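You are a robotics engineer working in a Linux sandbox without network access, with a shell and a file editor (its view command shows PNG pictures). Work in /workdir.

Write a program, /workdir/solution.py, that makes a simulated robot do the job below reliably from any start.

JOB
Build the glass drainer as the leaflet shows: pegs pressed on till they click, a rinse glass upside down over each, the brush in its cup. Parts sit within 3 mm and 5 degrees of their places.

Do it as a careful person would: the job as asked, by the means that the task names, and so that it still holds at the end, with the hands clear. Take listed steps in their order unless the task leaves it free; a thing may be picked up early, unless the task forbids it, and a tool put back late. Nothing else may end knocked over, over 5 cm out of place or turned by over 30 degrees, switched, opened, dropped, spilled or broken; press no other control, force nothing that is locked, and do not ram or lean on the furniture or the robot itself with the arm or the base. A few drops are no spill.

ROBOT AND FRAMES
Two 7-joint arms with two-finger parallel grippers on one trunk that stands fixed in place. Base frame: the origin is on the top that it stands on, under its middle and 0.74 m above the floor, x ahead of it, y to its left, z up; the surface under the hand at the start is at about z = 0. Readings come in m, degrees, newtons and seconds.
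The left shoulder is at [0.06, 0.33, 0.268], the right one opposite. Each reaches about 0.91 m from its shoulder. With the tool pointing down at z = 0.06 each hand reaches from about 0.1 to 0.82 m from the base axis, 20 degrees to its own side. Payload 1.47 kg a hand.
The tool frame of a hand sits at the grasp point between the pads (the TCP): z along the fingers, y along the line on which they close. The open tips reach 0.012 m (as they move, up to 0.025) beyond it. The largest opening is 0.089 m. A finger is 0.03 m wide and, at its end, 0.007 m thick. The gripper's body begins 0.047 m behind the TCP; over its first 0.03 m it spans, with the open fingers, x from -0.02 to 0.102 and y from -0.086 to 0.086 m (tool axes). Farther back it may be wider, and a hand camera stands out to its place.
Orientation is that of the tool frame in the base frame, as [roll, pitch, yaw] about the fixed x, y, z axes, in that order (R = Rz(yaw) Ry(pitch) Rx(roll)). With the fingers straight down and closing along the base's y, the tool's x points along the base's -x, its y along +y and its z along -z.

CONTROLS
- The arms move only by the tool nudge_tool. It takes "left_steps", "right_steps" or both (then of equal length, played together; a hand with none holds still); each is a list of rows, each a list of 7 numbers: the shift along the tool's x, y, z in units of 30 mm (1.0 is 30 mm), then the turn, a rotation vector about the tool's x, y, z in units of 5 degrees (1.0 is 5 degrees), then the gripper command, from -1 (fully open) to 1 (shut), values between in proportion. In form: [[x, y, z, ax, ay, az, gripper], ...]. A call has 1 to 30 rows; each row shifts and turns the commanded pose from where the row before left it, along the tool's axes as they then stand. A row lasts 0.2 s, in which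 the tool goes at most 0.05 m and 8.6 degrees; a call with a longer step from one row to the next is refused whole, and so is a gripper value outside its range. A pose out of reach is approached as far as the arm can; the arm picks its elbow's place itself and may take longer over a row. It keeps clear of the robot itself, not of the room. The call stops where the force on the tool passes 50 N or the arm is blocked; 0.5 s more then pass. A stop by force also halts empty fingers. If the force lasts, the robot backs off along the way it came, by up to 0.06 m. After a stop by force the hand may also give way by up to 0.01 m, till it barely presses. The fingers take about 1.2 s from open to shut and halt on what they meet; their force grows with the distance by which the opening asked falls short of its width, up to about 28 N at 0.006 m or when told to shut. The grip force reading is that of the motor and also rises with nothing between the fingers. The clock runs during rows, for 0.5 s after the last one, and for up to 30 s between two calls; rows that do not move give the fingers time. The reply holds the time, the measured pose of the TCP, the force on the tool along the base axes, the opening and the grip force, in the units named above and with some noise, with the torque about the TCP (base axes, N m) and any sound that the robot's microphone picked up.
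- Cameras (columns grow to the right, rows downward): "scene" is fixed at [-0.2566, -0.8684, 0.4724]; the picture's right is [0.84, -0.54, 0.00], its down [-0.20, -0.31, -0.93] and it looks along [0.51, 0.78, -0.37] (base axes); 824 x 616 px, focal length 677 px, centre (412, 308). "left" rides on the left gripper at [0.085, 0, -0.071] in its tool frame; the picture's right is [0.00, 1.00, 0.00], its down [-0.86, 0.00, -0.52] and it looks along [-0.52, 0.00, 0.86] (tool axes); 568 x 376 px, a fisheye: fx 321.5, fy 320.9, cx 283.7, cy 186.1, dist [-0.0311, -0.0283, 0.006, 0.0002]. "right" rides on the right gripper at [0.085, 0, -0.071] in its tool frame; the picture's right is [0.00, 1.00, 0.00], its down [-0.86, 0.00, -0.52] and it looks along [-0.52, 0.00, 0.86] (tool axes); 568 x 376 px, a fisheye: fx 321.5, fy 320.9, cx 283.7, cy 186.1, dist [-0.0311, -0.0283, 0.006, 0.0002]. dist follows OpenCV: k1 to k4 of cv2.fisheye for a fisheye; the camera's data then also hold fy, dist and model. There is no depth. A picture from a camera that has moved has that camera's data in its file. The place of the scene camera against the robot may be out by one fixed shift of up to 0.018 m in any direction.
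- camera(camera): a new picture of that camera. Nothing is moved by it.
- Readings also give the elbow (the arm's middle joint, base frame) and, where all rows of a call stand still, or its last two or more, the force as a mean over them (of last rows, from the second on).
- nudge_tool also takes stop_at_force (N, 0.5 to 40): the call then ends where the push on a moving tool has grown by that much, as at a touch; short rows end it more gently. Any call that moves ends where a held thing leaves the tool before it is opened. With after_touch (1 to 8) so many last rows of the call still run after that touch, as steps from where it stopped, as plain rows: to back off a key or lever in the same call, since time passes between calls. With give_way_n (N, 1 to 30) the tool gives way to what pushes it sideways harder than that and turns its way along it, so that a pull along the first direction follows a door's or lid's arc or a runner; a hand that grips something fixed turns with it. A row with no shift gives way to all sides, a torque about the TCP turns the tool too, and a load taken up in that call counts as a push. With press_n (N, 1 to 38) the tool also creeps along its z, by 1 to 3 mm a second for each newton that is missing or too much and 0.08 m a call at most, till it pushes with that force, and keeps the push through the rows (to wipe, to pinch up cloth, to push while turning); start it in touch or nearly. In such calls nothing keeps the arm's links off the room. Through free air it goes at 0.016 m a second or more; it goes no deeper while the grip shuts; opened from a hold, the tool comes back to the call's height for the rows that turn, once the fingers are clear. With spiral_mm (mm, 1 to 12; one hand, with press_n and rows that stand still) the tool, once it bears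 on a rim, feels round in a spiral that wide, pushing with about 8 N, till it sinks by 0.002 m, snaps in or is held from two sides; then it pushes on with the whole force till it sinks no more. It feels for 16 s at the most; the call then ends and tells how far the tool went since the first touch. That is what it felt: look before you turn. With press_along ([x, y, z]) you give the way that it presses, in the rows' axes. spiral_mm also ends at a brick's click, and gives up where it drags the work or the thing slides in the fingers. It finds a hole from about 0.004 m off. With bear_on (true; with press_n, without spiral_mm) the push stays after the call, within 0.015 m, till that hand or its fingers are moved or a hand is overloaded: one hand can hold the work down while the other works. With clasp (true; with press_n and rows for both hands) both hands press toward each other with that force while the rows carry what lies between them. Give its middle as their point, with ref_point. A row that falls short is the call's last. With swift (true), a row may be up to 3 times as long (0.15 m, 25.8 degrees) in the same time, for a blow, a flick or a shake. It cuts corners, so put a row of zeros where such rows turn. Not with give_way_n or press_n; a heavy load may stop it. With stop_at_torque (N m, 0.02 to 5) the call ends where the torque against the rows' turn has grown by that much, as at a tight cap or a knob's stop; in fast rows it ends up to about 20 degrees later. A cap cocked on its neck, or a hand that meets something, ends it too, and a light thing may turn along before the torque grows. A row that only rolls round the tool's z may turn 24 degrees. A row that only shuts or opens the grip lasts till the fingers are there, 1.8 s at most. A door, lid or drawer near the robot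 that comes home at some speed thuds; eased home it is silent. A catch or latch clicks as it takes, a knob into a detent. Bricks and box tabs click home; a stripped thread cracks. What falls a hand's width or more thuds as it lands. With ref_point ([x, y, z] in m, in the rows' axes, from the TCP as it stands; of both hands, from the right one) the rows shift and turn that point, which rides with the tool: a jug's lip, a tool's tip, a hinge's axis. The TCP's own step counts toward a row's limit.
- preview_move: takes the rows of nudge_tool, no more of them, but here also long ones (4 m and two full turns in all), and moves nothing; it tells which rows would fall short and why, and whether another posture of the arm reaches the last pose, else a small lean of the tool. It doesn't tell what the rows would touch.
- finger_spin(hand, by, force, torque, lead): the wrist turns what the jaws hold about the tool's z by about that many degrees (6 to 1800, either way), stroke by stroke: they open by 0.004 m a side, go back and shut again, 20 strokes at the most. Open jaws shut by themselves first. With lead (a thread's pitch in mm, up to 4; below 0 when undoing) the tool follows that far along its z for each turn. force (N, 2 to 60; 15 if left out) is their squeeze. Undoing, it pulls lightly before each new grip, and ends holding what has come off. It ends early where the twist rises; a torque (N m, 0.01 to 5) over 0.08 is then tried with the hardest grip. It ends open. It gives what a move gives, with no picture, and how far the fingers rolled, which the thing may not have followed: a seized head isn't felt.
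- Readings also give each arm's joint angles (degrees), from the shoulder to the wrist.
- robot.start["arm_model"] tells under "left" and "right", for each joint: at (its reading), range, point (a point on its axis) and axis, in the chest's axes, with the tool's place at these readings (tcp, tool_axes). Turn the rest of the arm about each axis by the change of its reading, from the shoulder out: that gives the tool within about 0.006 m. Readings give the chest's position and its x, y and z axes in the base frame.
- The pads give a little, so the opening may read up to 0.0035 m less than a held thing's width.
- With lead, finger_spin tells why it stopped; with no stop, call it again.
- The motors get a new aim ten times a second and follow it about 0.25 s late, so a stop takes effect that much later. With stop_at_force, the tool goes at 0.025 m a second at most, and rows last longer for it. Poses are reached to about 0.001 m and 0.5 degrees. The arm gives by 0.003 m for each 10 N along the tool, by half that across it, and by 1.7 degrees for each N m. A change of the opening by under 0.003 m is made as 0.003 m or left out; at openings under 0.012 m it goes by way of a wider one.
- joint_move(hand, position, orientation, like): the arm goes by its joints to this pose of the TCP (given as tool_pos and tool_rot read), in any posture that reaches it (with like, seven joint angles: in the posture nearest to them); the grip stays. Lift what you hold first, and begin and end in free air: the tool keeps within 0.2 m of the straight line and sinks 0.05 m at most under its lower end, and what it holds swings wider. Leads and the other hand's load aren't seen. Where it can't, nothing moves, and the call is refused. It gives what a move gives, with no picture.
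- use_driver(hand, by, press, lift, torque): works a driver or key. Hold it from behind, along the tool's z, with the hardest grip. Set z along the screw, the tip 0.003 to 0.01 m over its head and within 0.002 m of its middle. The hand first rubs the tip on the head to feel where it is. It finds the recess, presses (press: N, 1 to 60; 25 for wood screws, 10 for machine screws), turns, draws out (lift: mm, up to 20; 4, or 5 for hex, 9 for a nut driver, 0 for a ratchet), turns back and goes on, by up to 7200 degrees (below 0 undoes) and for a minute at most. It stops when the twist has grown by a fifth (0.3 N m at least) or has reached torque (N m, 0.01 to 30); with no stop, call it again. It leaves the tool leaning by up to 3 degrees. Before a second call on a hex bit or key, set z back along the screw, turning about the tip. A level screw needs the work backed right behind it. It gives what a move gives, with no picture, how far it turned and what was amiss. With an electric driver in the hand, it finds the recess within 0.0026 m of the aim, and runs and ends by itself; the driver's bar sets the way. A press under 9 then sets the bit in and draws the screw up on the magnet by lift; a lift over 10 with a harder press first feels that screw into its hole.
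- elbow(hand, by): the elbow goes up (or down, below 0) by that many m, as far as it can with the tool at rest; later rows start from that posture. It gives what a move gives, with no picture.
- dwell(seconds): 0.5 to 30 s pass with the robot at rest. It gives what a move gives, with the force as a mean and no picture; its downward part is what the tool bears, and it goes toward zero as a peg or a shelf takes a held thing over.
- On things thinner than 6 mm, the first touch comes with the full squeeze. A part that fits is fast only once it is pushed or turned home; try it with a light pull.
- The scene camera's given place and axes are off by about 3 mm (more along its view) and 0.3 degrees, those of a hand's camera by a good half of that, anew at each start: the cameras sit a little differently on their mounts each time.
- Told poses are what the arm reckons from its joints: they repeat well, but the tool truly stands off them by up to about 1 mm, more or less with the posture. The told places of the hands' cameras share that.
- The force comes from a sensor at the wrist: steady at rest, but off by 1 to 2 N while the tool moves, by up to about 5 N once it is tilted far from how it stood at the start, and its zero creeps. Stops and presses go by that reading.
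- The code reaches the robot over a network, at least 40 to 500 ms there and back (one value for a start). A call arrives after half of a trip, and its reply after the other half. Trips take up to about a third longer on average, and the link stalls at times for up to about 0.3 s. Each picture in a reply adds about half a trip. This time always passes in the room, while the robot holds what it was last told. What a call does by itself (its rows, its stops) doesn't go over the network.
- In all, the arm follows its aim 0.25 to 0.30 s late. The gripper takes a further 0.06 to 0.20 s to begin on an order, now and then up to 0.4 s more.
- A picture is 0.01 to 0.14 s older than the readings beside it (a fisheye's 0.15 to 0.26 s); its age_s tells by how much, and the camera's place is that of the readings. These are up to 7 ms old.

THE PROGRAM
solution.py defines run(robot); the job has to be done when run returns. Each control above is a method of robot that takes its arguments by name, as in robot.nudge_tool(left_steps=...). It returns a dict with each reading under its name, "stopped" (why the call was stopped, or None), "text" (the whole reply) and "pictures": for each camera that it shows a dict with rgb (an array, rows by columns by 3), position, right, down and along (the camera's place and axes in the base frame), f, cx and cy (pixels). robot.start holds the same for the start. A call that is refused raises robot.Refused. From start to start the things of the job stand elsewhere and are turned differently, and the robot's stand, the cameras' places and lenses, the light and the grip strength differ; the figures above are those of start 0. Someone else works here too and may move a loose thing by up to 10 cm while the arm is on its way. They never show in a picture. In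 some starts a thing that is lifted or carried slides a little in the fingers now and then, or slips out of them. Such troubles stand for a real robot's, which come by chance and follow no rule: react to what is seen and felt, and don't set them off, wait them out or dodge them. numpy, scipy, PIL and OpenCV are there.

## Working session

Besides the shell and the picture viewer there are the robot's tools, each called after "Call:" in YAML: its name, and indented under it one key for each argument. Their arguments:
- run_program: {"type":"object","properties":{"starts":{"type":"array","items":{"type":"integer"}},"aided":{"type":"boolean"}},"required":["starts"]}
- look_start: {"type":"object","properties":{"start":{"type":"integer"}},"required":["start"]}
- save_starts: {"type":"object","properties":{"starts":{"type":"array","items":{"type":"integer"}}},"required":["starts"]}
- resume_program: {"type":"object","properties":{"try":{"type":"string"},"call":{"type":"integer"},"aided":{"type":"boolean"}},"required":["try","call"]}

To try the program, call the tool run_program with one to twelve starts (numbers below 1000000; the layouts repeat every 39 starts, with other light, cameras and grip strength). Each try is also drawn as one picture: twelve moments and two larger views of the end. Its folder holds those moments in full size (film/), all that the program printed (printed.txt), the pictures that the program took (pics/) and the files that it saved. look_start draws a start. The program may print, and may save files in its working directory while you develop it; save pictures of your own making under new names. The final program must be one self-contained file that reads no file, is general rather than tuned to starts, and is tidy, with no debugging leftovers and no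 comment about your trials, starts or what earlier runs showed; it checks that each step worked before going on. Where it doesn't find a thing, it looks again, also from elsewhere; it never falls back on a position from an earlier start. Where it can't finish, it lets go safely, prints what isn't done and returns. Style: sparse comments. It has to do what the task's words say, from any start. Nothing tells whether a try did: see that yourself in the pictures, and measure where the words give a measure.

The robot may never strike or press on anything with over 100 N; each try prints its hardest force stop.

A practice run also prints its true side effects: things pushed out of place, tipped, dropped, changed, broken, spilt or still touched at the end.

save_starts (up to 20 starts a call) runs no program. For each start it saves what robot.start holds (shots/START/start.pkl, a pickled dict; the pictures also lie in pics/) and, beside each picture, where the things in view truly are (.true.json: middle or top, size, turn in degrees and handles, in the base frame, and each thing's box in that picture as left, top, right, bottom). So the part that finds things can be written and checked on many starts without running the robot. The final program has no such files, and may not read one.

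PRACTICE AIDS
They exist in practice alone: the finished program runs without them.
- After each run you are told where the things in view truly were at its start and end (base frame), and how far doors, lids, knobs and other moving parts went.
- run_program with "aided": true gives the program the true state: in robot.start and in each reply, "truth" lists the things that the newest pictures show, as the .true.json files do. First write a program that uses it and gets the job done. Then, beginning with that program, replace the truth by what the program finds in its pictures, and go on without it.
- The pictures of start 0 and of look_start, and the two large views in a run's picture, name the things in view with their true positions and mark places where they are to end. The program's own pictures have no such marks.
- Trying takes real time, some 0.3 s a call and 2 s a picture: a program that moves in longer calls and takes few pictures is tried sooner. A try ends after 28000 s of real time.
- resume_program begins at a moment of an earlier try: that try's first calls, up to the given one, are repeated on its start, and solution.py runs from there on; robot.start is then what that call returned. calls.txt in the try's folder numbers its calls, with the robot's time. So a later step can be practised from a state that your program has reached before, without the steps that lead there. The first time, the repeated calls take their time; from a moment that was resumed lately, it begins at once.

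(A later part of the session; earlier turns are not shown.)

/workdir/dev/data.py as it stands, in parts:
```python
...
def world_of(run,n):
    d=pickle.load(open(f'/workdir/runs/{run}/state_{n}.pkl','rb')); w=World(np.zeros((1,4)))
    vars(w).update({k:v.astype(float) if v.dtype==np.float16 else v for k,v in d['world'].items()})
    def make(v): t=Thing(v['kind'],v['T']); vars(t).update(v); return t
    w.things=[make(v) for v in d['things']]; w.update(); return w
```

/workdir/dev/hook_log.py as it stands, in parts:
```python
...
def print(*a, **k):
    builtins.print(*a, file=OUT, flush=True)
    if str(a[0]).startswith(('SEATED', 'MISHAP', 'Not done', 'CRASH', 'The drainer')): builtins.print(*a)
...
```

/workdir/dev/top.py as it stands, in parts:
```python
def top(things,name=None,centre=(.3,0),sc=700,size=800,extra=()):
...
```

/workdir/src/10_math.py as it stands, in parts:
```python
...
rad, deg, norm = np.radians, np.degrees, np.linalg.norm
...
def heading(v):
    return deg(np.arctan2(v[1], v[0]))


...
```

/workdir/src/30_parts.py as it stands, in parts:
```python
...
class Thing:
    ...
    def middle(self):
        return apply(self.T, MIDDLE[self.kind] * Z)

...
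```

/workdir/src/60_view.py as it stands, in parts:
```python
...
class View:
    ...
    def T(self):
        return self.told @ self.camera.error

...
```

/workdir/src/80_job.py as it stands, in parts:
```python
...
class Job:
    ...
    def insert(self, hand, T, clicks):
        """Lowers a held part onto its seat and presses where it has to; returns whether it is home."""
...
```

```bash
cd /workdir; ls runs | tail -30; cat dev/offline.py dev/data.py dev/summary.sh dev/show.sh dev/top.py dev/layouts.py; ls shots/7 shots/7/pics
```

```text
011_start29
012_start29
013_start29
014_start0
014_start16
014_start20
014_start21
014_start29
014_start7
015_start0
015_start2
015_start20
015_start29
016_start29
017_start29
018_start2
019_start1
019_start10
019_start11
019_start16
019_start21
019_start29
019_start3
019_start4
019_start5
019_start6
019_start7
019_start9
020_start6
021_start0
import sys,time,pickle,glob; sys.path.insert(0,'/workdir/dev')
from layouts import things
src=''.join(open(f).read() for f in sorted(glob.glob('/workdir/src/[1-5]*.py')))
exec(src)
KIND={'drip pan':'pan','rinse glass':'glass','glass brush':'brush','drying peg':'peg','drainer base':'base','glass drainer leaflet':'leaflet'}
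def from_truth(t):
    k=KIND[t['name']]; tilt=min(RESTS[k],key=lambda r:abs(r-t['tilt']))
    return Thing(k,resting(k,tilt,t['centre'][:2],t['yaw'])) if k!='leaflet' else Thing(k,pose([*t['centre'][:2],0])@turn(2,t['yaw']))
class TrueWorld:
    def __init__(s,th):
        s.refused=[]; s.things=[from_truth(t) for t in th if t['name'] in KIND]; s.base=[t for t in s.things if t.kind=='base'][0]; s.Bi=inv(s.base.T)
    def all(s,k): return [t for t in s.things if t.kind==k]
    def beyond(s,P):
        L=apply(s.Bi,P); d=np.minimum(.45-L[...,1],.85-abs(L[...,0]))
        return np.minimum(d,np.hypot(np.maximum(np.hypot(L[...,0]-.58,L[...,1]-.36)-.06,0),np.maximum(L[...,2]-.25,0)))
    def inside(s,P):
        L=apply(s.Bi,P); return np.minimum(.7-abs(L[...,0]),L[...,1]+.4)-.03
    def spots(s,skip):
        g=np.mgrid[-.6:.6:.02,-.32:.35:.02].reshape(2,-1).T; P=apply(s.base.T,np.c_[g,0*g[:,0]+.01])
        return P[:,:2],np.minimum(Solids(FIXTURES+[t for t in s.things if t not in skip]).distance(P),s.beyond(P))
def layout(s):
    th=things(s)
    if s==17: th+=[dict(name='drainer base',centre=[.396,.241,0],yaw=-135,tilt=0),dict(name='glass drainer leaflet',centre=[.65,.07,0],yaw=-135,tilt=0)]
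    return th
if __name__=='__main__':
  for s in map(int,sys.argv[1:]):
    w=TrueWorld(layout(s)); pl=Planner(w); out=[]; t0=time.time()
    for kind in SEATS:
        for seat in range(len(SEATS[kind]))[::-1]:
            for it in range(6):
                best=pl.choose(kind,seat)
                if not best: out.append(kind+':FAIL'); break
                out.append('%s:%s%d%s(%.1f)'%(best.thing.kind[:2],best.hand[0],lean(best.pick.T@DOWN),'H%d'%lean(best.second.T) if best.second else '>%d'%lean(best.stop[0].T@DOWN) if best.stop else '',best.cost))
                if best.stop:
                    best.thing.T=best.stop[1]
                else: best.thing.T=w.base.T@SEATS[kind][seat]; best.thing.seat=seat; break
    print(s,'%.0fs'%(time.time()-t0),' '.join(out),flush=True)
import os, sys, glob, json, pickle, numpy as np, cv2
os.environ['OMP_NUM_THREADS']='1'
NS={}
exec(''.join(open(f).read() for f in sorted(glob.glob('/workdir/src/*.py'))),NS)
globals().update(NS)
KIND={'drip pan':'pan','rinse glass':'glass','glass brush':'brush','drying peg':'peg','drainer base':'base','glass drainer leaflet':'leaflet'}
RUNS=['007_start2','011_start2','011_start0','011_start29','014_start0','014_start29','014_start16','014_start20','014_start21','014_start7']
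def from_truth(t):
    k=KIND[t['name']]; tilt=min(RESTS[k],key=lambda r:abs(r-t['tilt']))
    if k=='leaflet': return Thing(k,pose([*t['centre'][:2],0])@turn(2,t['yaw']))
    n=Thing(k,resting(k,tilt,t['centre'][:2],t['yaw'] if tilt not in (0,180) or k in('base','pan') else 0))
    n.up=t['centre'][2]-n.middle[2]
    if abs(n.up)>.003 and k!='base': n.T=pose(n.up*Z)@n.T
    return n
class FakeRobot:
    def __init__(s,r): s.start=r
def entries(run):
    L=pickle.load(open(f'/workdir/runs/{run}/log.pkl','rb'))
    fs=sorted((f for f in glob.glob(f'/workdir/runs/{run}/pics/*.png') if 'scene' not in f), key=lambda f:(int(os.path.basename(f).split('_')[0]),f))
    if len(fs)==len(L)+2: fs=fs[2:]
    assert len(fs)==len(L),(run,len(fs),len(L))
    for l,f in zip(L,fs):
        assert l['hand'] in f,(l['hand'],f)
        l['file']=f
    return L
def picture(f):
    d=json.load(open(f[:-4]+'.json')); d['rgb']=cv2.imread(f)[...,::-1].copy(); return d
CAMS={}
def body_of(l,key=None,pic=None):
    b=Body.__new__(Body);b.cameras={h:CAMS.setdefault(key,None) or Camera(pic) for h in [key[1]]}; CAMS[key]=b.cameras[key[1]]; b.reply=l['reply']; b.holds={h:x and Hold(Thing(x[0],np.eye(4)),x[1],x[2]) for h,x in (l.get('holds') or dict.fromkeys(HANDS)).items()}
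    return b
def view_of(l,mask=True):
    p=picture(l['file']); b=body_of(l,(l['file'].split('/')[-3],l['hand']),p)
    if 'cams' in l: b.cameras[l['hand']].error=l['cams'][l['hand']][0]; b.cameras[l['hand']].tones=list(l['cams'][l['hand']][1])
    v=b.view(l['hand'],p,mask); v.body=b; v.raw=p['rgb']; v.hand=l['hand']; v.log=l; v.name=l['file'].split('/')[-3][4:]+'/'+os.path.basename(l['file'])[:-4]
    if 'cams' in l: v.camera.error=l['cams'][l['hand']][0]
    v.truth=[from_truth(t) for t in (l.get('truth') or []) if t['name'] in KIND]
    return v
def start_views(s):
    r=pickle.load(open(f'/workdir/shots/{s}/start.pkl','rb')); out=[]
    for h in HANDS:
        p=r['pictures'][h]; v=body_of(dict(reply=r),(s,h),p).view(h,p); v.raw=p['rgb']; v.hand=h; v.name=f'{s}/{h}'; out.append(v)
    return out
def show(v,gamma=.75): return (255*(v.raw[...,::-1]/255.)**gamma).astype(np.uint8).copy()
def tile(t,cols,name):
    H=max(i.shape[0] for i in t); W=max(i.shape[1] for i in t)
    t=[np.pad(i if i.ndim==3 else np.dstack([i]*3),((0,H-i.shape[0]),(0,W-i.shape[1]),(0,0))) for i in t]
    while len(t)%cols: t.append(t[0]*0)
    cv2.imwrite('/workdir/view/'+name,np.vstack([np.hstack(t[r*cols:r*cols+cols]) for r in range(len(t)//cols)]))
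def label(im,s): cv2.putText(im,s,(5,16),0,.5,(0,255,255),1); return im
def draw(v,things,sc=1,im=None,col=(0,0,255)):
    im=cv2.resize(show(v),None,fx=sc,fy=sc,interpolation=cv2.INTER_CUBIC) if im is None else im
    for t in things:
        eye=apply(inv(t.T),v.eye)
        for p in SHAPES[t.kind]:
            P,_=p.outline(eye,norm(eye-p.centre)*.012)
            for u in (v.project(apply(t.T,P))+.5)*sc-.5: cv2.circle(im,tuple(np.round(u).astype(int).tolist()),1,col,-1 if sc>1 else 0)
    return im

def selfcal(r):
    L=entries(r); k=next((i for i,l in enumerate(L) if l['who'][1] not in('begin','look')),len(L))
    V=[view_of(l) for l in L[:k]]; tr=[]
    for v in V:
        for t in v.truth:
            if not any(norm(t.middle-o.middle)<.02 and o.kind==t.kind for o in tr): tr.append(t)
    th=[Thing(t.kind,t.T.copy()) for t in tr]
    fit([Group([t]) for t in th],V,th,cameras=[CAMS[r,h] for h in HANDS])
    return L[k:],th

def things_of(l):
    out=[]
    for k,T,seat in l['things']: t=Thing(k,T); t.seat=seat; out.append(t)
    return out
def held(v):
    h=v.body.holds[v.hand]; return Thing(h.thing.kind,v.body.pose(v.hand)@inv(h.G))
def world_of(run,n):
    d=pickle.load(open(f'/workdir/runs/{run}/state_{n}.pkl','rb')); w=World(np.zeros((1,4)))
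    vars(w).update({k:v.astype(float) if v.dtype==np.float16 else v for k,v in d['world'].items()})
    def make(v): t=Thing(v['kind'],v['T']); vars(t).update(v); return t
    w.things=[make(v) for v in d['things']]; w.update(); return w
#!/bin/bash
# usage: summary.sh runprefix
cd /workdir
for r in runs/$1*; do echo "$r: $(grep -h '^SEATED' $r/dev.txt) | $(grep -h '^MISHAP' $r/dev.txt | sed 's/MISHAP //; s/the //g' | sort | uniq -c | awk '{$1=$1};1' | tr '\n' ';')"; done
#!/bin/bash
# usage: show.sh run [context]
cut -c1-330 runs/$1/dev.txt | grep -v 'POSTURE OFF' | sed 's/stopped in row//; s/{.stop_at_force.: \([0-9]\)}/f\1/; s/the \(left\|right\) tool went since the first touch/went/; s/REFUSED it found no way there; nothing moved/REFUSED/' | grep -v '  lowered' | grep -B${2:-4} -A${3:-0} -E 'MISHAP|CRASH|searched'
def top(things,name=None,centre=(.3,0),sc=700,size=800,extra=()):
    im=np.full((size,size,3),235,np.uint8)
    P=lambda p: np.round(np.stack([size/2-(p[...,1]-centre[1])*sc,size/2-(p[...,0]-centre[0])*sc],-1)).astype(np.int32)
    col=dict(pale=(150,150,150),cream=(150,210,220),teal=(140,140,0),green=(60,190,60),tan=(40,120,190),solid=(200,200,200))
    for t in sorted(things,key=lambda t:t.middle[2]):
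        for p in SHAPES[t.kind]: cv2.fillConvexPoly(im,cv2.convexHull(P(apply(t.T,p.points))),col[p.colour])
    for b in FIXTURE_BALLS: cv2.circle(im,tuple(P(b[:3]).tolist()),int(b[3]*sc),(60,60,60),1)
    for b in extra: cv2.circle(im,tuple(P(b[:3]).tolist()),int(b[3]*sc),(0,0,255),1)
    if name: cv2.imwrite('/workdir/view/'+name,im)
    return im
import pickle, json, numpy as np, cv2
def things(s):
    out=[]
    for c in ['scene','left','right']:
        for t in json.load(open(f'/workdir/shots/{s}/pics/000_{c}.true.json'))['things']:
            if not any(t['name']==o['name'] and np.allclose(t['centre'],o['centre'],atol=2e-3) for o in out): out.append(t)
    return out
if __name__=='__main__':
  tiles=[]
  names={}
  for s in range(39):
    st=pickle.load(open(f'shots/{s}/start.pkl','rb'))
    im=np.full((330,480,3),255,np.uint8)
    P=lambda x,y:(int(240-y*280),int(290-x*280))
    for y in(.33,-.33): cv2.circle(im,P(.06,y),int(.063*280),(0,0,0),1)
    cv2.circle(im,P(0,0),3,(0,0,0),-1)
    th=things(s)
    for t in th:
        names.setdefault(t['name'],set()).add((tuple(t['size']),t['tilt'],t['centre'][2]))
        x,y,_=t['centre']; a=np.radians(t['yaw']); R=np.array([[np.cos(a),-np.sin(a)],[np.sin(a),np.cos(a)]])
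        sx,sy,_=t['size']
        col={'drip pan':(128,128,0),'rinse glass':(0,200,0),'glass brush':(0,100,255),'drying peg':(200,0,200),'drainer base':(0,180,220)}.get(t['name'],(100,100,100))
        if t['name'] in('rinse glass','glass brush'): cv2.circle(im,P(x,y),int(sx*140),col,2)
        else:
            pts=np.array([P(*(np.array([x,y])+R@[i*sx/2,j*sy/2])) for i,j in[(1,1),(1,-1),(-1,-1),(-1,1)]])
            cv2.polylines(im,[pts],True,col,2)
            cv2.line(im,P(x,y),P(*(np.array([x,y])+R@[sx/2,0])),col,1)
    for h in('left','right'):
        p=st[h+'_tool_pos']; cv2.drawMarker(im,P(p[0],p[1]),(255,0,0))
    c=st['pictures']['scene']; p=c['position'];a=c['along']
    cv2.arrowedLine(im,P(p[0],p[1]),P(p[0]+.4*a[0],p[1]+.4*a[1]),(0,0,255))
    cv2.putText(im,f'{s} n={len(th)}',(5,20),0,.6,(0,0,0))
    cv2.rectangle(im,(0,0),(479,329),(0,0,0))
    tiles.append(im)
    print(s,len(th),st['left_tool_pos'],st['right_tool_pos'],st['chest position'],np.round(p,2))
  tiles+= [tiles[0]*0]*9
  for k in range(3):
    cv2.imwrite(f'view/lay{k}.png',np.vstack([np.hstack(tiles[k*16+r*4:k*16+r*4+4]) for r in range(4)]))
  for k,v in names.items(): print(k,v)
shots/7:
pics
start.pkl

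shots/7/pics:
000_left.json
000_left.png
000_left.true.json
000_right.json
000_right.png
000_right.true.json
000_scene.json
000_scene.png
000_scene.true.json
```

```bash
cd /workdir; cp -r src /tmp/src_ctx5; dev/summary.sh 019; grep -n -E 'way|REFUSED|MISHAP' runs/019_start7/dev.txt | cut -c1-330 | head -30; ls runs/019_start7 | head -30; cat > /tmp/t7.py <<'E'
import sys; sys.path.insert(0,'/workdir/dev')
from data import *
exec(open('/workdir/dev/top.py').read())
n=sorted(int(f.split('_')[-1][:-4]) for f in glob.glob('/workdir/runs/019_start7/state_*.pkl'))
print(n)
w=world_of('019_start7',n[0])
top(w.things,'top7.png',sc=900)
for t in w.things: print(t.kind,t.middle.round(3),t.rest,round(heading(t.T[:3,2])))
E
python3 /tmp/t7.py
```

```text
runs/019_start1: SEATED 8 calls 545 pictures 79 wall 1596 cpu 148 | 1 glass cannot be taken as planned;1 left arm did not get where it was sent;
runs/019_start10: SEATED 8 calls 635 pictures 94 wall 1936 cpu 175 | 2 pan is not where it was;4 right arm did not get where it was sent;2 unseated glass True;
runs/019_start11: SEATED 8 calls 462 pictures 70 wall 1392 cpu 122 | 1 glass is not where it was;
runs/019_start16: SEATED 8 calls 548 pictures 79 wall 1628 cpu 200 | 
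runs/019_start21: SEATED 8 calls 503 pictures 73 wall 1610 cpu 161 | 1 right arm did not get where it was sent;
runs/019_start29: SEATED 8 calls 547 pictures 75 wall 1628 cpu 151 | 1 right arm did not get where it was sent;
runs/019_start3: SEATED 8 calls 497 pictures 73 wall 1514 cpu 124 | 
runs/019_start4: SEATED 8 calls 538 pictures 83 wall 1486 cpu 160 | 2 left arm finds no free way;2 peg slipped from left hand;1 peg slipped from right hand;
runs/019_start5: SEATED 4 calls 1185 pictures 227 wall 3519 cpu 757 | 2 glass slipped from right hand;6 left arm finds no free way;1 right arm did not get where it was sent;43 right arm finds no free way;1 unseated glass True;
runs/019_start6: SEATED 8 calls 587 pictures 83 wall 1762 cpu 170 | 2 left arm did not get where it was sent;1 peg slipped from left hand;1 peg slipped from right hand;2 right arm did not get where it was sent;
runs/019_start7: SEATED 3 calls 414 pictures 67 wall 1334 cpu 224 | 1 left arm finds no free way;4 no peg was found that can be brought to base;1 peg is not where it was;8 right arm stopped short;
runs/019_start9: SEATED 8 calls 473 pictures 71 wall 1318 cpu 118 | 
1:MISHAP the left arm finds no free way
4:  way left pan [0.315 0.507 0.009] tilt 0  cost 1.0
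15:  way left peg [0.53  0.379 0.014] tilt 35 stop [0.44 0.36] cost 2.7
23:  way left peg [0.44  0.36  0.028] tilt 0  cost 1.5
25:MISHAP the peg is not where it was
28:  way left peg [0.488 0.422 0.028] tilt 0  cost 1.5
40:  way left peg [0.366 0.15  0.014] tilt 15 stop [0.44 0.36] cost 5.1
48:  way left peg [0.442 0.362 0.028] tilt 0  cost 1.4
60:  way right brush [0.119 0.159 0.06 ] tilt 0 stop [ 0.32 -0.24] cost 1.0
68:  way right peg [0.15  0.249 0.014] tilt 15 stop [ 0.23 -0.11] cost 6.6
72:MISHAP the right arm stopped short
74:MISHAP no peg was found that can be brought to the base
76:  way right peg [0.152 0.249 0.014] tilt 15 stop [ 0.23 -0.11] cost 6.6
80:MISHAP the right arm stopped short
82:  way right peg [0.152 0.248 0.014] tilt 15 stop [ 0.23 -0.11] cost 6.9
86:MISHAP the right arm stopped short
88:MISHAP no peg was found that can be brought to the base
90:  way right peg [0.15  0.247 0.014] tilt 15 stop [ 0.23 -0.11] cost 6.6
94:MISHAP the right arm stopped short
96:MISHAP no peg was found that can be brought to the base
98:  way right peg [0.152 0.248 0.014] tilt 15 stop [ 0.23 -0.11] cost 6.6
102:MISHAP the right arm stopped short
104:MISHAP no peg was found that can be brought to the base
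106:  way right peg [0.152 0.249 0.014] tilt 15 stop [ 0.23 -0.11] cost 6.6
110:MISHAP the right arm stopped short
112:  way right peg [0.152 0.248 0.014] tilt 15 stop [ 0.23 -0.11] cost 6.9
116:MISHAP the right arm stopped short
118:  way right peg [0.15  0.247 0.014] tilt 15 stop [ 0.23 -0.11] cost 7.0
122:MISHAP the right arm stopped short
calls.txt
dev.txt
film
film.png
log.pkl
pics
printed.txt
solution.py
state_118.pkl
state_130.pkl
state_158.pkl
state_185.pkl
state_215.pkl
state_246.pkl
state_260.pkl
state_267.pkl
state_289.pkl
state_303.pkl
state_313.pkl
state_326.pkl
state_334.pkl
state_348.pkl
state_356.pkl
state_377.pkl
state_398.pkl
state_60.pkl
state_91.pkl
world.png
[60, 91, 118, 130, 158, 185, 215, 246, 260, 267, 289, 303, 313, 326, 334, 348, 356, 377, 398]
peg [0.53  0.379 0.014] 102.5 20
base [0.255 0.17  0.009] 0 0
leaflet [0.481 0.063 0.13 ] 0 0
peg [0.366 0.149 0.014] 102.5 -122
pan [0.315 0.507 0.009] 0 0
peg [0.15  0.248 0.014] 102.5 77
glass [ 0.082 -0.091  0.036] 0 0
glass [ 0.033 -0.204  0.036] 0 0
glass [0.001 0.194 0.036] 0 0
brush [0.119 0.159 0.06 ] 0 0
```

View /workdir/view/top7.png

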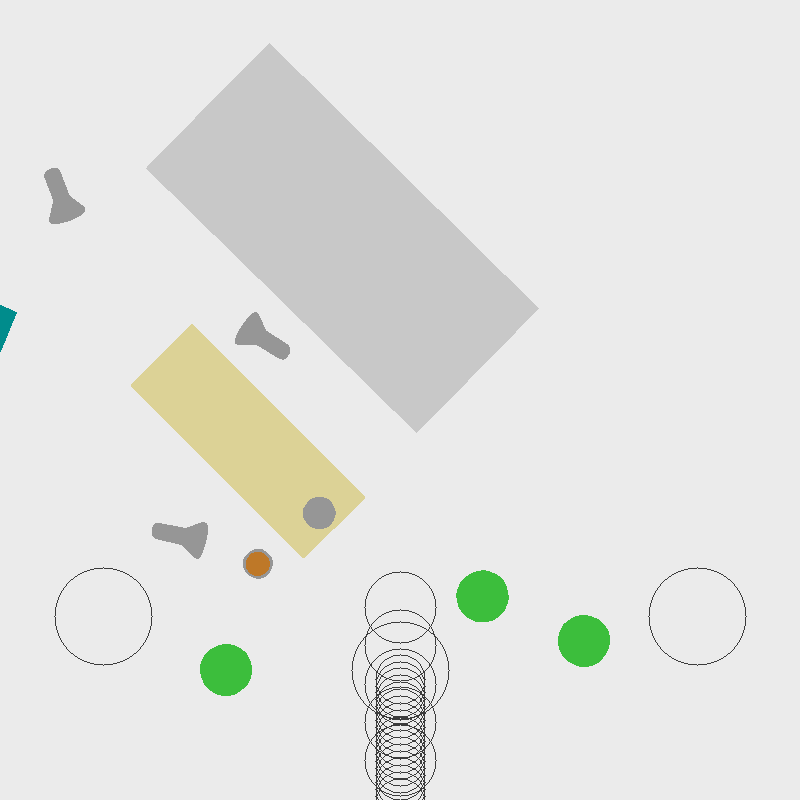

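```bash
cd /workdir; sed -n 60,90p runs/019_start7/dev.txt | cut -c1-520; cat dev/hook_x.py; cat runs/020_start6/dev.txt | cut -c1-300 | head -40; cat runs/021_start0/dev.txt | cut -c1-300 | head -60
```

```text
  way right brush [0.119 0.159 0.06 ] tilt 0 stop [ 0.32 -0.24] cost 1.0
  #225 confirm brush ev 0.84 moved 0.3 0.0deg err[-0.5, 0.8, 0.0] tilt 0/0
  #228 confirm brush ev 0.88 moved 1.3 0.0deg err[-1.3, -0.2, 0.0] tilt 0/0
  #230 t371 clasp brush 0.0316 [0.118 0.158 0.112]
  #238 hold brush moved [-1.5, -0.1, -0.1] 0.4deg err[-2.8, -0.2, -0.5] tilt 0/1 was err[-1.3, 0.0, -0.7] tilt 0/1
#242 t387 nudge r lower<set_down {'stop_at_force': 3} p[0.3222, -0.2397, 0.1125] F[0.0, 0.0, 0.0] w0.0316 stopped in row 7 (right hand): touch
  lowered 0.1
== #246 t390 advance ('peg', 0)
  way right peg [0.15  0.249 0.014] tilt 15 stop [ 0.23 -0.11] cost 6.6
  #254 confirm peg ev 0.99 moved 2.5 0.0deg err[2.5, -0.3, 0.3] tilt 102/102
  #257 confirm peg ev 0.99 moved 0.4 0.0deg err[2.2, -0.6, 0.3] tilt 102/102
#258 t426 nudge r take<build {'stop_at_force': 6} p[0.154, 0.2538, 0.0445] F[0.0, -0.2, -0.2] w0.04 right hand out of reach, approached as far as the arm can: row 3 (row 3: the arm would meet the robot's body
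MISHAP the right arm stopped short
== #260 t428 advance ('peg', 0)
MISHAP no peg was found that can be brought to the base
== #267 t439 advance ('peg', 0)
  way right peg [0.152 0.249 0.014] tilt 15 stop [ 0.23 -0.11] cost 6.6
  #275 confirm peg ev 0.99 moved 1.1 0.1deg err[2.4, -0.6, 0.3] tilt 102/102
  #278 confirm peg ev 0.99 moved 0.0 0.0deg err[2.3, -0.6, 0.3] tilt 102/102
#279 t475 nudge r take<build {'stop_at_force': 6} p[0.1536, 0.2542, 0.0444] F[0.0, 0.2, -0.1] w0.04 right hand out of reach, approached as far as the arm can: row 3 (row 3: the arm would meet the robot's body
MISHAP the right arm stopped short
== #289 t489 advance ('peg', 0)
  way right peg [0.152 0.248 0.014] tilt 15 stop [ 0.23 -0.11] cost 6.9
  #297 confirm peg ev 0.99 moved 1.2 0.2deg err[2.4, -0.9, 0.3] tilt 102/102
  #300 confirm peg ev 0.99 moved 0.1 0.1deg err[2.3, -0.8, 0.3] tilt 102/102
#301 t522 nudge r take<build {'stop_at_force': 6} p[0.1545, 0.2538, 0.0417] F[-0.1, 0.2, 0.3] w0.04 right hand out of reach, approached as far as the arm can: row 3 (row 3: the arm would meet the robot's body
MISHAP the right arm stopped short
== #303 t524 advance ('peg', 0)
MISHAP no peg was found that can be brought to the base
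== #313 t538 advance ('peg', 0)
  way right peg [0.15  0.247 0.014] tilt 15 stop [ 0.23 -0.11] cost 6.6
def MAIN(job):
    global VERBOSE; VERBOSE = 0
    restore(job, '015_start0/state_50.pkl')
    b = job.body; w = job.world; rng = np.random.default_rng(5); data = []
    for it in range(26):
        h = HANDS[it % 2]; sp = b.space(h)
        q = rng.uniform(rad([-130, -60, -45, 25, -90, 20, -150]), rad([130, 50, 45, 120, 90, 135, 150]), (600, 7))
        q = q[(sp.room(q) > .065) & (tool_pose(h, q)[:, 2, 3] > .15)]
        B = body_balls(h, q, sp.fingers)[:, 8:]
        near = (FIXED.distance(B[..., :3]) - B[..., 3]).min(1)
        q = q[near < .13] if it % 5 else q
        q = q[np.argsort(effort(q, b.joints(h)) + rng.uniform(0, 1.5, len(q)))]
        try: b.travel(h, q[0])
        except Mishap: continue
        T0, q0 = b.pose(h), b.joints(h); cands = []
        for k in range(60):
            v = unit(rng.normal(size=3)) * rng.uniform(0, .012); a = unit(rng.normal(size=3)) * rng.uniform(0, .06)
            Ts = np.array([pose(T0[:3, 3] + v * i, (spin(a * i) @ T0)[:3, :3]) for i in range(31)])
            qs = [q0]
            for T in Ts[1:]:
                x, ok = follow(h, qs[-1][None], T[None])
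                if not ok[0] or not within_limits(x[0], 4): break
                qs.append(x[0])
            free = Space.__new__(Space); vars(free).update(vars(sp)); free.solids = FIXED; free.world = type('W', (), dict(beyond=staticmethod(lambda p: np.ones(p.shape[:-1]))))
            links = link_poses(h, np.array(qs))
            room = np.minimum(free.arm_room(links), free.gaps(move_balls(links[:, 6], sp.fingers)).min(1))
            if len(qs) > 3 and (room.min() < .03 or np.max(qs, 0)[5] > rad(140)): cands.append((Ts[:len(qs)], np.array(qs)))
            if len(cands) >= 14: break
        for Ts, qs in cands:
            S = inv(Ts[:-1]) @ Ts[1:]
            r = b.robot.r.preview_move(**{h + '_steps': [[*map(float, s[:3, 3] / .03), *map(float, deg(rotvec(s)) / 5), -1.0] for s in S]})
            data.append((h, qs, b.joints(other(h)), b.opening(h), r['text']))
    pickle.dump(data, open('probe.pkl', 'wb')); builtins.print(len(data))
#6 POSTURE OFF 0.112 [[5.0, -49.0, 41.0, 48.0, -112.0, 139.0, 46.0], [-18.0, -33.0, 30.0, 44.0, -112.0, 144.0, 66.0]]
#6 t7 joint l swing_to<<genexpr>  p[0.1966, 0.2661, 0.6844] F[-0.1, -0.1, -0.1] w0.0888 the left wrist leant on something, up to 72 N hardest press of base, trunk or arm so far: 46 N stops so far: 1 stopped (left hand): the arm was blocked
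MISHAP the left arm did not get where it was sent
#18 POSTURE OFF 0.066 [[-67.0, -65.0, 24.0, 15.0, -26.0, 82.0, 154.0], [-64.0, -52.0, 22.0, 21.0, -29.0, 83.0, 155.0]]
#18 t23 joint l swing_to<<genexpr>  p[0.0927, 0.1067, 0.2655] F[-0.5, 0.1, 0.2] w0.0888 the left upper arm leant on something, up to 99 N hardest press of base, trunk or arm so far: 98 N stops so far: 2 stopped (left hand): the arm was blocked (upper arm on something outside)
MISHAP the left arm did not get where it was sent
SEATED 0 calls 19 pictures 3 wall 37 cpu 1
SEATED 0 calls 51 pictures 0 wall 347 cpu 29
```

```bash
cd /workdir; cat > /tmp/po.py <<'E'
import sys,re; sys.path.insert(0,'/workdir/dev')
from data import *
def r_of(q):
    a=.0525+.0775*np.cos(q[3])+.3425*np.sin(q[3]); b=.293+.0775*np.sin(q[3])-.3425*np.cos(q[3])
    return a*np.cos(q[2])*np.cos(q[1])+b*np.sin(q[1]), a*np.sin(q[2])
rows=[]
for f in sorted(glob.glob('/workdir/runs/019*/dev.txt'))+sorted(glob.glob('/workdir/runs/02*/dev.txt')):
    for l in open(f):
        m=re.match(r'#(\d+) POSTURE OFF (\S+) (.*)',l)
        if m:
            q=np.array(eval(m[3])); rows.append((float(m[2]),f.split('/')[-2],m[1],np.round(r_of(rad(q[0])),2).tolist(),q.astype(int).tolist()))
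for r in sorted(rows)[::-1][:40]: print(*r)
print(len(rows))
E
python3 /tmp/po.py; grep -h REFUSED runs/019*/dev.txt | cut -c1-420 | head -30; grep -h REFUSED runs/019*/dev.txt | wc -l; grep -c joint_move runs/019*/calls.txt
```

```text
0.538 019_start5 573 [-0.12, -0.06] [[-107, -85, -9, 53, -38, 135, -106], [40, -80, 12, 53, 38, 131, 97]]
0.304 019_start10 31 [0.0, 0.08] [[131, -52, 11, 79, 0, 90, -58], [53, 48, 174, 85, -58, 125, -9]]
0.112 020_start6 6 [0.09, 0.24] [[5, -49, 41, 48, -112, 139, 46], [-18, -33, 30, 44, -112, 144, 66]]
0.075 019_start29 110 [0.04, 0.09] [[113, -48, 13, 78, 1, 84, 0], [135, -45, 7, 79, -14, 86, 13]]
0.066 020_start6 18 [0.1, 0.09] [[-67, -65, 24, 15, -26, 82, 154], [-64, -52, 22, 21, -29, 83, 155]]
0.044 019_start10 305 [0.3, 0.06] [[98, -14, 8, 88, -70, 131, 116], [140, -15, -24, 89, -78, 140, 119]]
0.039 019_start10 304 [0.22, 0.07] [[96, -20, 10, 94, -51, 128, 118], [124, -19, -7, 95, -57, 134, 123]]
0.035 019_start5 499 [0.39, 0.02] [[78, -2, 3, 64, 0, 66, 51], [78, 5, 3, 54, 0, 49, 51]]
0.035 019_start10 477 [0.11, -0.03] [[116, -41, -4, 78, 8, 34, -147], [126, -45, -7, 80, 2, 34, -152]]
0.033 019_start21 273 [0.07, -0.07] [[142, -54, -11, 61, -17, 124, 113], [133, -53, -8, 61, -15, 122, 106]]
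0.026 019_start6 66 [0.42, -0.16] [[-44, 21, -23, 67, 0, 47, 17], [-46, 19, -39, 58, 9, 46, 26]]
0.016 019_start6 364 [0.23, 0.0] [[150, -20, 0, 95, 0, 110, 152], [132, -22, -7, 100, 3, 122, 149]]
0.014 019_start6 237 [0.43, -0.07] [[98, 16, -11, 63, -64, 83, 133], [91, 16, -9, 70, -50, 78, 103]]
0.011 019_start6 366 [0.29, -0.03] [[-28, -20, -5, 66, -2, 83, 90], [-10, -20, 0, 95, 0, 110, 68]]
0.004 019_start21 364 [0.37, -0.01] [[76, 2, -1, 51, 0, 49, -90], [60, 3, 15, 51, -1, 49, -89]]
0.004 019_start10 359 [0.38, 0.05] [[53, -3, 7, 64, 0, 66, 44], [36, -3, 23, 64, 1, 66, 44]]
0.002 019_start11 335 [0.31, -0.14] [[-10, 1, -24, 41, -50, 71, 38], [-28, 1, -6, 42, -50, 71, 38]]
0.002 019_start10 360 [0.38, 0.05] [[53, 1, 7, 56, 0, 54, 45], [37, 1, 23, 56, -1, 54, 45]]
0.002 019_start1 172 [0.39, -0.01] [[-16, 2, -1, 57, 19, 77, -4], [0, 2, -17, 57, 20, 77, -4]]
0.001 019_start5 155 [0.18, -0.32] [[60, 0, -61, 52, 6, 37, 162], [30, 0, -30, 52, 6, 38, 163]]
20
#387 REFUSED it found no way there; nothing moved {'hand': 'left', 'position': [0.343, 0.192, 0.26], 'orientation': [-56.951, 2.261, 130.045], 'like': [-1.728, 41.183, -3.499, 111.806, 51.2, 144.808, 110.414]} [[-29.3, 20.0, -7.9, 108.0, 45.0, 145.4, 92.6], [66.9, -19.9, 5.7, 134.8, -38.1, 35.1, 57.7]]
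#439 REFUSED it found no way there; nothing moved {'hand': 'left', 'position': [0.343, 0.192, 0.26], 'orientation': [-56.951, 2.261, 130.045], 'like': [-1.728, 41.183, -3.499, 111.806, 51.2, 144.808, 110.414]} [[3.6, 9.7, -5.3, 108.5, 23.9, 115.7, 29.6], [65.8, -19.9, 6.8, 134.6, -37.6, 35.2, 57.4]]
#440 REFUSED it found no way there; nothing moved {'hand': 'left', 'position': [0.343, 0.192, 0.26], 'orientation': [-56.951, 2.261, 130.045], 'like': [-1.728, 41.183, -3.499, 111.806, 51.2, 144.808, 110.414]} [[1.1, 25.3, -4.6, 110.3, 37.7, 130.2, 70.1], [65.8, -19.9, 6.8, 134.6, -37.6, 35.2, 57.4]]
#441 REFUSED it found no way there; nothing moved {'hand': 'left', 'position': [0.343, 0.192, 0.26], 'orientation': [-56.951, 2.261, 130.045], 'like': [-1.728, 41.183, -3.499, 111.806, 51.2, 144.808, 110.414]} [[-0.3, 33.3, -4.0, 110.8, 44.4, 137.5, 90.2], [65.8, -19.9, 6.9, 134.6, -37.6, 35.2, 57.4]]
#304 REFUSED it found no way there; nothing moved {'hand': 'right', 'position': [0.254, -0.042, 0.621], 'orientation': [-102.471, -74.978, -110.2], 'like': [71.402, -7.819, 24.181, 97.729, -82.307, 127.495, 107.892]} [[-2.2, 64.2, 8.0, 72.0, 46.0, 132.2, -42.5], [124.1, -19.3, -7.2, 85.4, -57.1, 134.5, 123.3]]
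#437 REFUSED it found no way there; nothing moved {'hand': 'left', 'position': [0.435, 0.237, 0.284], 'orientation': [64.215, -14.042, -9.525], 'like': [-35.103, 31.485, 15.077, 119.162, 66.931, 124.14, -71.117]} [[-1.6, 22.0, 9.5, 116.3, 51.3, 112.6, -34.0], [140.0, -40.2, 0.0, 140.2, -0.1, 79.8, -106.9]]
#473 REFUSED it found no way there; nothing moved {'hand': 'left', 'position': [0.429, 0.238, 0.292], 'orientation': [61.697, -7.19, 4.061], 'like': [-24.256, 22.584, -0.99, 133.729, 79.344, 125.822, -71.662]} [[6.0, 25.9, -0.4, 111.4, 53.6, 115.8, -45.3], [125.8, -44.7, -6.6, 99.9, 2.5, 33.7, -151.9]]
#476 REFUSED it found no way there; nothing moved {'hand': 'right', 'position': [0.018, 0.148, 0.652], 'orientation': [114.181, 18.96, -157.816], 'like': [87.051, -29.908, 3.153, 109.926, 23.929, 35.423, -134.59]} [[-24.3, 37.3, -0.5, 127.8, 74.0, 123.6, -82.0], [125.7, -44.7, -6.6, 99.9, 2.5, 33.7, -151.8]]
#476 REFUSED it found no way there; nothing moved {'hand': 'right', 'position': [-0.054, 0.062, 0.759], 'orientation': [104.467, 38.784, -148.007], 'like': [106.376, -37.304, -1.723, 104.913, 13.215, 34.562, -143.195]} [[-24.3, 37.3, -0.5, 127.8, 74.0, 123.6, -82.0], [125.7, -44.7, -6.6, 99.9, 2.5, 33.7, -151.8]]
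#481 REFUSED it found no way there; nothing moved {'hand': 'left', 'position': [0.301, 0.188, 0.292], 'orientation': [50.8, -33.242, 23.691], 'like': [-20.832, 11.189, -4.353, 157.639, 71.509, 126.909, -118.011]} [[21.4, 0.5, -11.3, 148.4, 53.3, 96.7, -43.7], [88.0, -20.2, 1.1, 85.2, 0.7, 109.8, -149.1]]
#35 REFUSED it found no way there; nothing moved {'hand': 'right', 'position': [0.01, -0.288, 0.365], 'orientation': [134.907, -48.084, -136.639], 'like': [-35.815, -62.413, 23.075, 146.726, -5.463, 152.251, 118.0]} [[14.9, 15.2, 15.3, 96.3, 6.2, 35.2, 30.2], [-34.1, -51.5, 13.8, 129.3, -13.1, 149.2, 132.3]]
#36 REFUSED it found no way there; nothing moved {'hand': 'right', 'position': [0.01, -0.288, 0.365], 'orientation': [134.907, -48.084, -136.639], 'like': [-35.815, -62.413, 23.075, 146.726, -5.463, 152.251, 118.0]} [[14.9, 15.2, 15.3, 96.3, 6.2, 35.1, 30.2], [-36.7, -57.6, 19.4, 138.2, -10.0, 150.5, 123.1]]
#36 REFUSED it found no way there; nothing moved {'hand': 'right', 'position': [0.02, -0.299, 0.38], 'orientation': [141.06, -48.83, -142.215], 'like': [-36.258, -60.007, 21.238, 142.463, -7.731, 151.375, 120.55]} [[14.9, 15.2, 15.3, 96.3, 6.2, 35.1, 30.2], [-36.7, -57.6, 19.4, 138.2, -10.0, 150.5, 123.1]]
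#307 REFUSED it found no way there; nothing moved {'hand': 'right', 'position': [-0.009, 0.019, 0.826], 'orientation': [-122.251, 11.065, 12.705], 'like': [99.67, -14.151, -4.756, 48.499, 11.741, 88.273, 93.917]} [[-9.2, -20.1, -0.6, 85.0, -0.1, 110.0, -17.0], [110.1, -26.1, 9.5, 44.7, 25.1, 119.6, 84.4]]
#308 REFUSED it found no way there; nothing moved {'hand': 'right', 'position': [-0.009, 0.019, 0.826], 'orientation': [-122.251, 11.065, 12.705], 'like': [99.67, -14.151, -4.756, 48.499, 11.741, 88.273, 93.917]} [[-9.2, -20.1, -0.6, 85.0, -0.1, 110.0, -17.0], [99.5, -19.6, 3.4, 45.5, 22.4, 105.2, 87.6]]
#311 REFUSED it found no way there; nothing moved {'hand': 'right', 'position': [0.456, 0.142, 0.845], 'orientation': [-88.534, 4.189, -50.279], 'like': [78.81, 9.747, -33.269, 56.096, -14.977, 25.618, 112.951]} [[-9.2, -20.1, -0.6, 85.0, -0.1, 110.0, -17.0], [76.8, -1.6, -7.8, 51.5, 0.4, 57.5, 102.4]]
#421 REFUSED it found no way there; nothing moved {'hand': 'right', 'position': [0.33, 0.175, 0.645], 'orientation': [88.761, 13.629, 154.188], 'like': [-7.664, -16.055, 43.698, 101.387, -77.176, -29.523, -15.029]} [[-30.8, -20.0, 0.7, 85.0, 0.0, 110.0, -49.2], [19.4, -1.7, 24.0, 90.6, -57.2, -13.1, -18.2]]
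#428 REFUSED it found no way there; nothing moved {'hand': 'left', 'position': [0.365, 0.131, 0.24], 'orientation': [-57.883, -25.251, 112.444], 'like': [11.973, 45.684, -11.266, 104.632, 60.549, 144.32, 143.75]} [[-4.0, 23.8, -5.2, 98.1, 40.2, 132.4, 80.1], [-36.5, -42.1, 60.9, 124.5, -111.1, -60.6, -17.0]]
#429 REFUSED it found no way there; nothing moved {'hand': 'left', 'position': [0.365, 0.131, 0.24], 'orientation': [-57.883, -25.251, 112.444], 'like': [11.973, 45.684, -11.266, 104.632, 60.549, 144.32, 143.75]} [[2.3, 34.7, -6.0, 101.4, 50.0, 137.7, 112.7], [-36.5, -42.1, 60.9, 124.5, -111.1, -60.5, -17.0]]
#406 REFUSED it found no way there; nothing moved {'hand': 'left', 'position': [0.329, 0.349, 0.549], 'orientation': [21.226, -30.729, 66.775], 'like': [6.449, -34.154, -47.305, 157.468, 104.629, 120.0, -83.518]} [[16.8, -13.3, -32.1, 127.0, 70.8, 102.0, -80.3], [40.0, -19.9, 0.0, 85.0, 0.0, 110.1, 7.8]]
#407 REFUSED it found no way there; nothing moved {'hand': 'left', 'position': [0.329, 0.349, 0.549], 'orientation': [21.226, -30.729, 66.775], 'like': [6.449, -34.154, -47.305, 157.468, 104.629, 120.0, -83.518]} [[12.5, -24.0, -40.4, 142.2, 87.4, 110.5, -82.1], [40.0, -20.0, 0.0, 85.0, 0.0, 110.1, 7.8]]
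#89 REFUSED it found no way there; nothing moved {'hand': 'right', 'position': [-0.069, 0.077, 0.721], 'orientation': [-132.968, -17.837, 48.424], 'like': [100.238, -17.063, -1.71, 71.29, 17.927, 79.413, 46.438]} [[21.0, -19.7, -0.7, 84.7, -0.3, 110.2, -9.2], [77.3, -13.4, 13.6, 63.0, -2.8, 61.4, 30.9]]
#90 REFUSED it found no way there; nothing moved {'hand': 'right', 'position': [-0.069, 0.077, 0.721], 'orientation': [-132.968, -17.837, 48.424], 'like': [100.238, -17.063, -1.71, 71.29, 17.927, 79.413, 46.438]} [[21.0, -19.7, -0.7, 84.7, -0.3, 110.2, -9.2], [85.0, -15.2, 8.4, 66.9, 9.0, 70.5, 38.0]]
#91 REFUSED it found no way there; nothing moved {'hand': 'right', 'position': [-0.069, 0.077, 0.721], 'orientation': [-132.968, -17.837, 48.424], 'like': [100.238, -17.063, -1.71, 71.29, 17.927, 79.413, 46.438]} [[21.0, -19.7, -0.7, 84.7, -0.3, 110.2, -9.2], [86.4, -16.2, 7.3, 68.9, 15.9, 75.4, 41.0]]
#418 REFUSED it found no way there; nothing moved {'hand': 'right', 'position': [0.299, -0.243, 0.261], 'orientation': [34.938, 31.624, 150.15], 'like': [-20.459, 34.377, -6.914, 143.138, 56.999, 138.997, 43.092]} [[57.7, -15.1, 6.9, 129.8, 3.4, 28.6, 116.9], [-25.1, 10.6, -5.0, 123.4, 47.2, 137.4, 25.4]]
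#418 REFUSED it found no way there; nothing moved {'hand': 'right', 'position': [0.313, -0.267, 0.297], 'orientation': [23.456, 57.787, 140.129], 'like': [-22.779, 22.488, -5.957, 133.269, 52.099, 138.199, 34.246]} [[57.7, -15.1, 6.9, 129.8, 3.4, 28.6, 116.9], [-25.1, 10.6, -5.0, 123.4, 47.2, 137.4, 25.4]]
#365 REFUSED it found no way there; nothing moved {'hand': 'left', 'position': [0.391, 0.155, 0.233], 'orientation': [51.294, -4.196, -30.085], 'like': [-7.595, 46.846, 2.651, 113.748, 67.026, 137.137, -71.258]} [[-8.0, 30.6, 10.4, 85.9, 64.5, 125.5, -74.7], [59.7, -23.2, -3.8, 139.3, -4.6, 27.5, -2.2]]
#366 REFUSED it found no way there; nothing moved {'hand': 'left', 'position': [0.391, 0.155, 0.233], 'orientation': [51.294, -4.196, -30.085], 'like': [-7.595, 46.846, 2.651, 113.748, 67.026, 137.137, -71.258]} [[-10.3, 38.8, 9.7, 100.3, 64.9, 129.9, -72.2], [59.7, -23.3, -3.9, 139.4, -4.6, 27.5, -2.2]]
#409 REFUSED it found no way there; nothing moved {'hand': 'left', 'position': [0.391, 0.155, 0.233], 'orientation': [51.294, -4.196, -30.085], 'like': [-7.595, 46.846, 2.651, 113.748, 67.026, 137.137, -71.258]} [[-9.0, 20.7, -3.0, 127.9, 36.8, 113.3, -41.8], [59.6, -23.2, -3.6, 139.2, -5.0, 27.8, -1.8]]
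#410 REFUSED it found no way there; nothing moved {'hand': 'left', 'position': [0.391, 0.155, 0.233], 'orientation': [51.294, -4.196, -30.085], 'like': [-7.595, 46.846, 2.651, 113.748, 67.026, 137.137, -71.258]} [[-9.7, 33.7, 1.3, 120.9, 51.7, 124.7, -56.1], [59.6, -23.2, -3.6, 139.1, -5.0, 27.8, -1.8]]
30
runs/019_start1/calls.txt:229
runs/019_start10/calls.txt:254
runs/019_start11/calls.txt:187
runs/019_start16/calls.txt:235
runs/019_start21/calls.txt:212
runs/019_start29/calls.txt:245
runs/019_start3/calls.txt:207
runs/019_start4/calls.txt:206
runs/019_start5/calls.txt:566
runs/019_start6/calls.txt:244
runs/019_start7/calls.txt:181
runs/019_start9/calls.txt:197
```

```bash
cd /workdir; grep -n -A8 '#573 POSTURE' runs/019_start5/dev.txt | cut -c1-420; grep -n -B8 -A8 '#66 POSTURE' runs/019_start6/dev.txt | cut -c1-420; grep -n -A6 '#364 POSTURE' runs/019_start6/dev.txt | cut -c1-420;  grep -n -A6 '#31 POSTURE' runs/019_start10/dev.txt | cut -c1-420; grep -h -B3 'finds no free' runs/019_start{4,7}/dev.txt | cut -c1-200
```

```text
115:#573 POSTURE OFF 0.538 [[-107.0, -85.0, -9.0, 53.0, -38.0, 135.0, -106.0], [40.0, -80.0, 12.0, 53.0, 38.0, 131.0, 97.0]]
116-MISHAP the right arm did not get where it was sent
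117-MISHAP the right arm finds no free way
118-MISHAP the left arm finds no free way
119-MISHAP the left arm finds no free way
120-#577 searched 15 ba[0.397,0.17] le[0.637,0.079] gl[0.39,-0.15] br[0.316,-0.061] gl86[0.173,0.031] missing ['glass']
121-== #577 t980 advance ('glass', 2)
122-  way right glass [ 0.39  -0.15   0.036] tilt 0 second cost 0.0
123-MISHAP the right arm finds no free way
1-surveyed 13 le[0.596,-0.097] gl[0.628,-0.386] ba[0.396,-0.241] gl[0.754,-0.363] gl[0.324,-0.399] br[0.725,-0.445] pe[0.218,-0.203] pe[0.219,-0.051] pe[0.288,0.075] pa[0.031,-0.135] missing [] ['err[-0.3, -0.3, -15.0] 0.0deg']
2-== #47 t73 advance ('pan', 0)
3-  way left pan [ 0.031 -0.135  0.009] tilt 0  cost 2.0
4-  #58 confirm pan ev 0.78 moved 0.8 0.1deg err[0.4, -0.2, -0.5] -0.1deg
5-  #61 confirm pan ev 0.74 moved 0.2 0.0deg err[0.3, -0.3, -0.5] -0.1deg
6-  #63 t100 clasp pan 0.084 [ 0.03  -0.136  0.016]
7:#66 POSTURE OFF 0.026 [[-44.0, 21.0, -23.0, 67.0, -0.0, 47.0, 17.0], [-46.0, 19.0, -39.0, 58.0, 9.0, 46.0, 26.0]]
8-#66 t104 joint l swing_to<<genexpr>  p[0.095, -0.1525, 0.0934] F[-1.9, 1.5, -1.5] w0.0904 stops so far: 1, the hardest at 50 N stopped (left hand): the force on the tool passed its limit at 50 N (the readings are from after the stop)
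9-MISHAP the left arm did not get where it was sent
10-  #73 hold pan moved [0.0, 0.0, 0.0] 0.0deg err[-4.2, 2.8, -3.0] 8.2deg was err[-4.2, 2.8, -3.0] 8.2deg
11-  lowered -2.7
12-== #81 t125 advance ('pan', 0)
13-  way right pan [0.365 0.216 0.008] tilt 0  cost 0.1
14-#89 REFUSED it found no way there; nothing moved {'hand': 'right', 'position': [-0.069, 0.077, 0.721], 'orientation': [-132.968, -17.837, 48.424], 'like': [100.238, -17.063, -1.71, 71.29, 17.927, 79.413, 46.438]} [[21.0, -19.7, -0.7, 84.7, -0.3, 110.2, -9.2], [77.3, -13.4, 13.6, 63.0, -2.8, 61.4, 30.9]]
15-#90 REFUSED it found no way there; nothing moved {'hand': 'right', 'position': [-0.069, 0.077, 0.721], 'orientation': [-132.968, -17.837, 48.424], 'like': [100.238, -17.063, -1.71, 71.29, 17.927, 79.413, 46.438]} [[21.0, -19.7, -0.7, 84.7, -0.3, 110.2, -9.2], [85.0, -15.2, 8.4, 66.9, 9.0, 70.5, 38.0]]
102:#364 POSTURE OFF 0.016 [[150.0, -20.0, 0.0, 95.0, 0.0, 110.0, 152.0], [132.0, -22.0, -7.0, 100.0, 3.0, 122.0, 149.0]]
103-#364 t600 joint r swing_to<<genexpr>  p[-0.0941, -0.1137, 0.5574] F[-0.3, -0.7, 0.1] w0.0308 the right wrist leant on something, up to 57 N hardest press of base, trunk or arm so far: 39 N stops so far: 2, the hardest at 50 N stopped (right hand): the arm was blocked (hand on the robot's body)
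104-MISHAP the right arm did not get where it was sent
105-== #365 t600 advance ('peg', 0)
106-  way left peg [0.26  0.04  0.028] tilt 0  cost 0.9
107-#366 POSTURE OFF 0.011 [[-28.0, -20.0, -5.0, 66.0, -2.0, 83.0, 90.0], [-10.0, -20.0, 0.0, 95.0, 0.0, 110.0, 68.0]]
108-#366 t602 joint l swing_to<<genexpr>  p[0.3804, 0.2738, 0.5356] F[-0.4, -1.2, -0.8] w0.0452 hardest press of base, trunk or arm so far: 39 N stops so far: 3, the hardest at 50 N stopped (right hand): the arm was blocked (hand on the robot's body)
1:#31 POSTURE OFF 0.304 [[131.0, -52.0, 11.0, 79.0, 0.0, 90.0, -58.0], [53.0, 48.0, 174.0, 85.0, -58.0, 125.0, -9.0]]
2-MISHAP the right arm did not get where it was sent
3-surveyed 15 ba[0.326,0.099] gl[0.3,-0.065] pe[0.542,0.223] pe[0.674,0.35] pe[0.496,0.306] le[0.593,-0.058] gl[0.129,-0.047] gl[0.066,-0.155] br[0.249,0.259] pa[0.452,0.055] missing [] ['err[-0.4, 0.5, -15.0] 0.0deg']
4-== #74 t138 advance ('pan', 0)
5-  way right pan [0.452 0.055 0.009] tilt 0  cost 0.4
6-MISHAP the pan is not where it was
7-  #78 confirm pan ev -0.50 moved 0.0 0.0deg err[-39.8, -34.1, -0.5] 0.1deg
MISHAP the left arm finds no free way
MISHAP the left arm finds no free way
--
MISHAP the left arm finds no free way
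```

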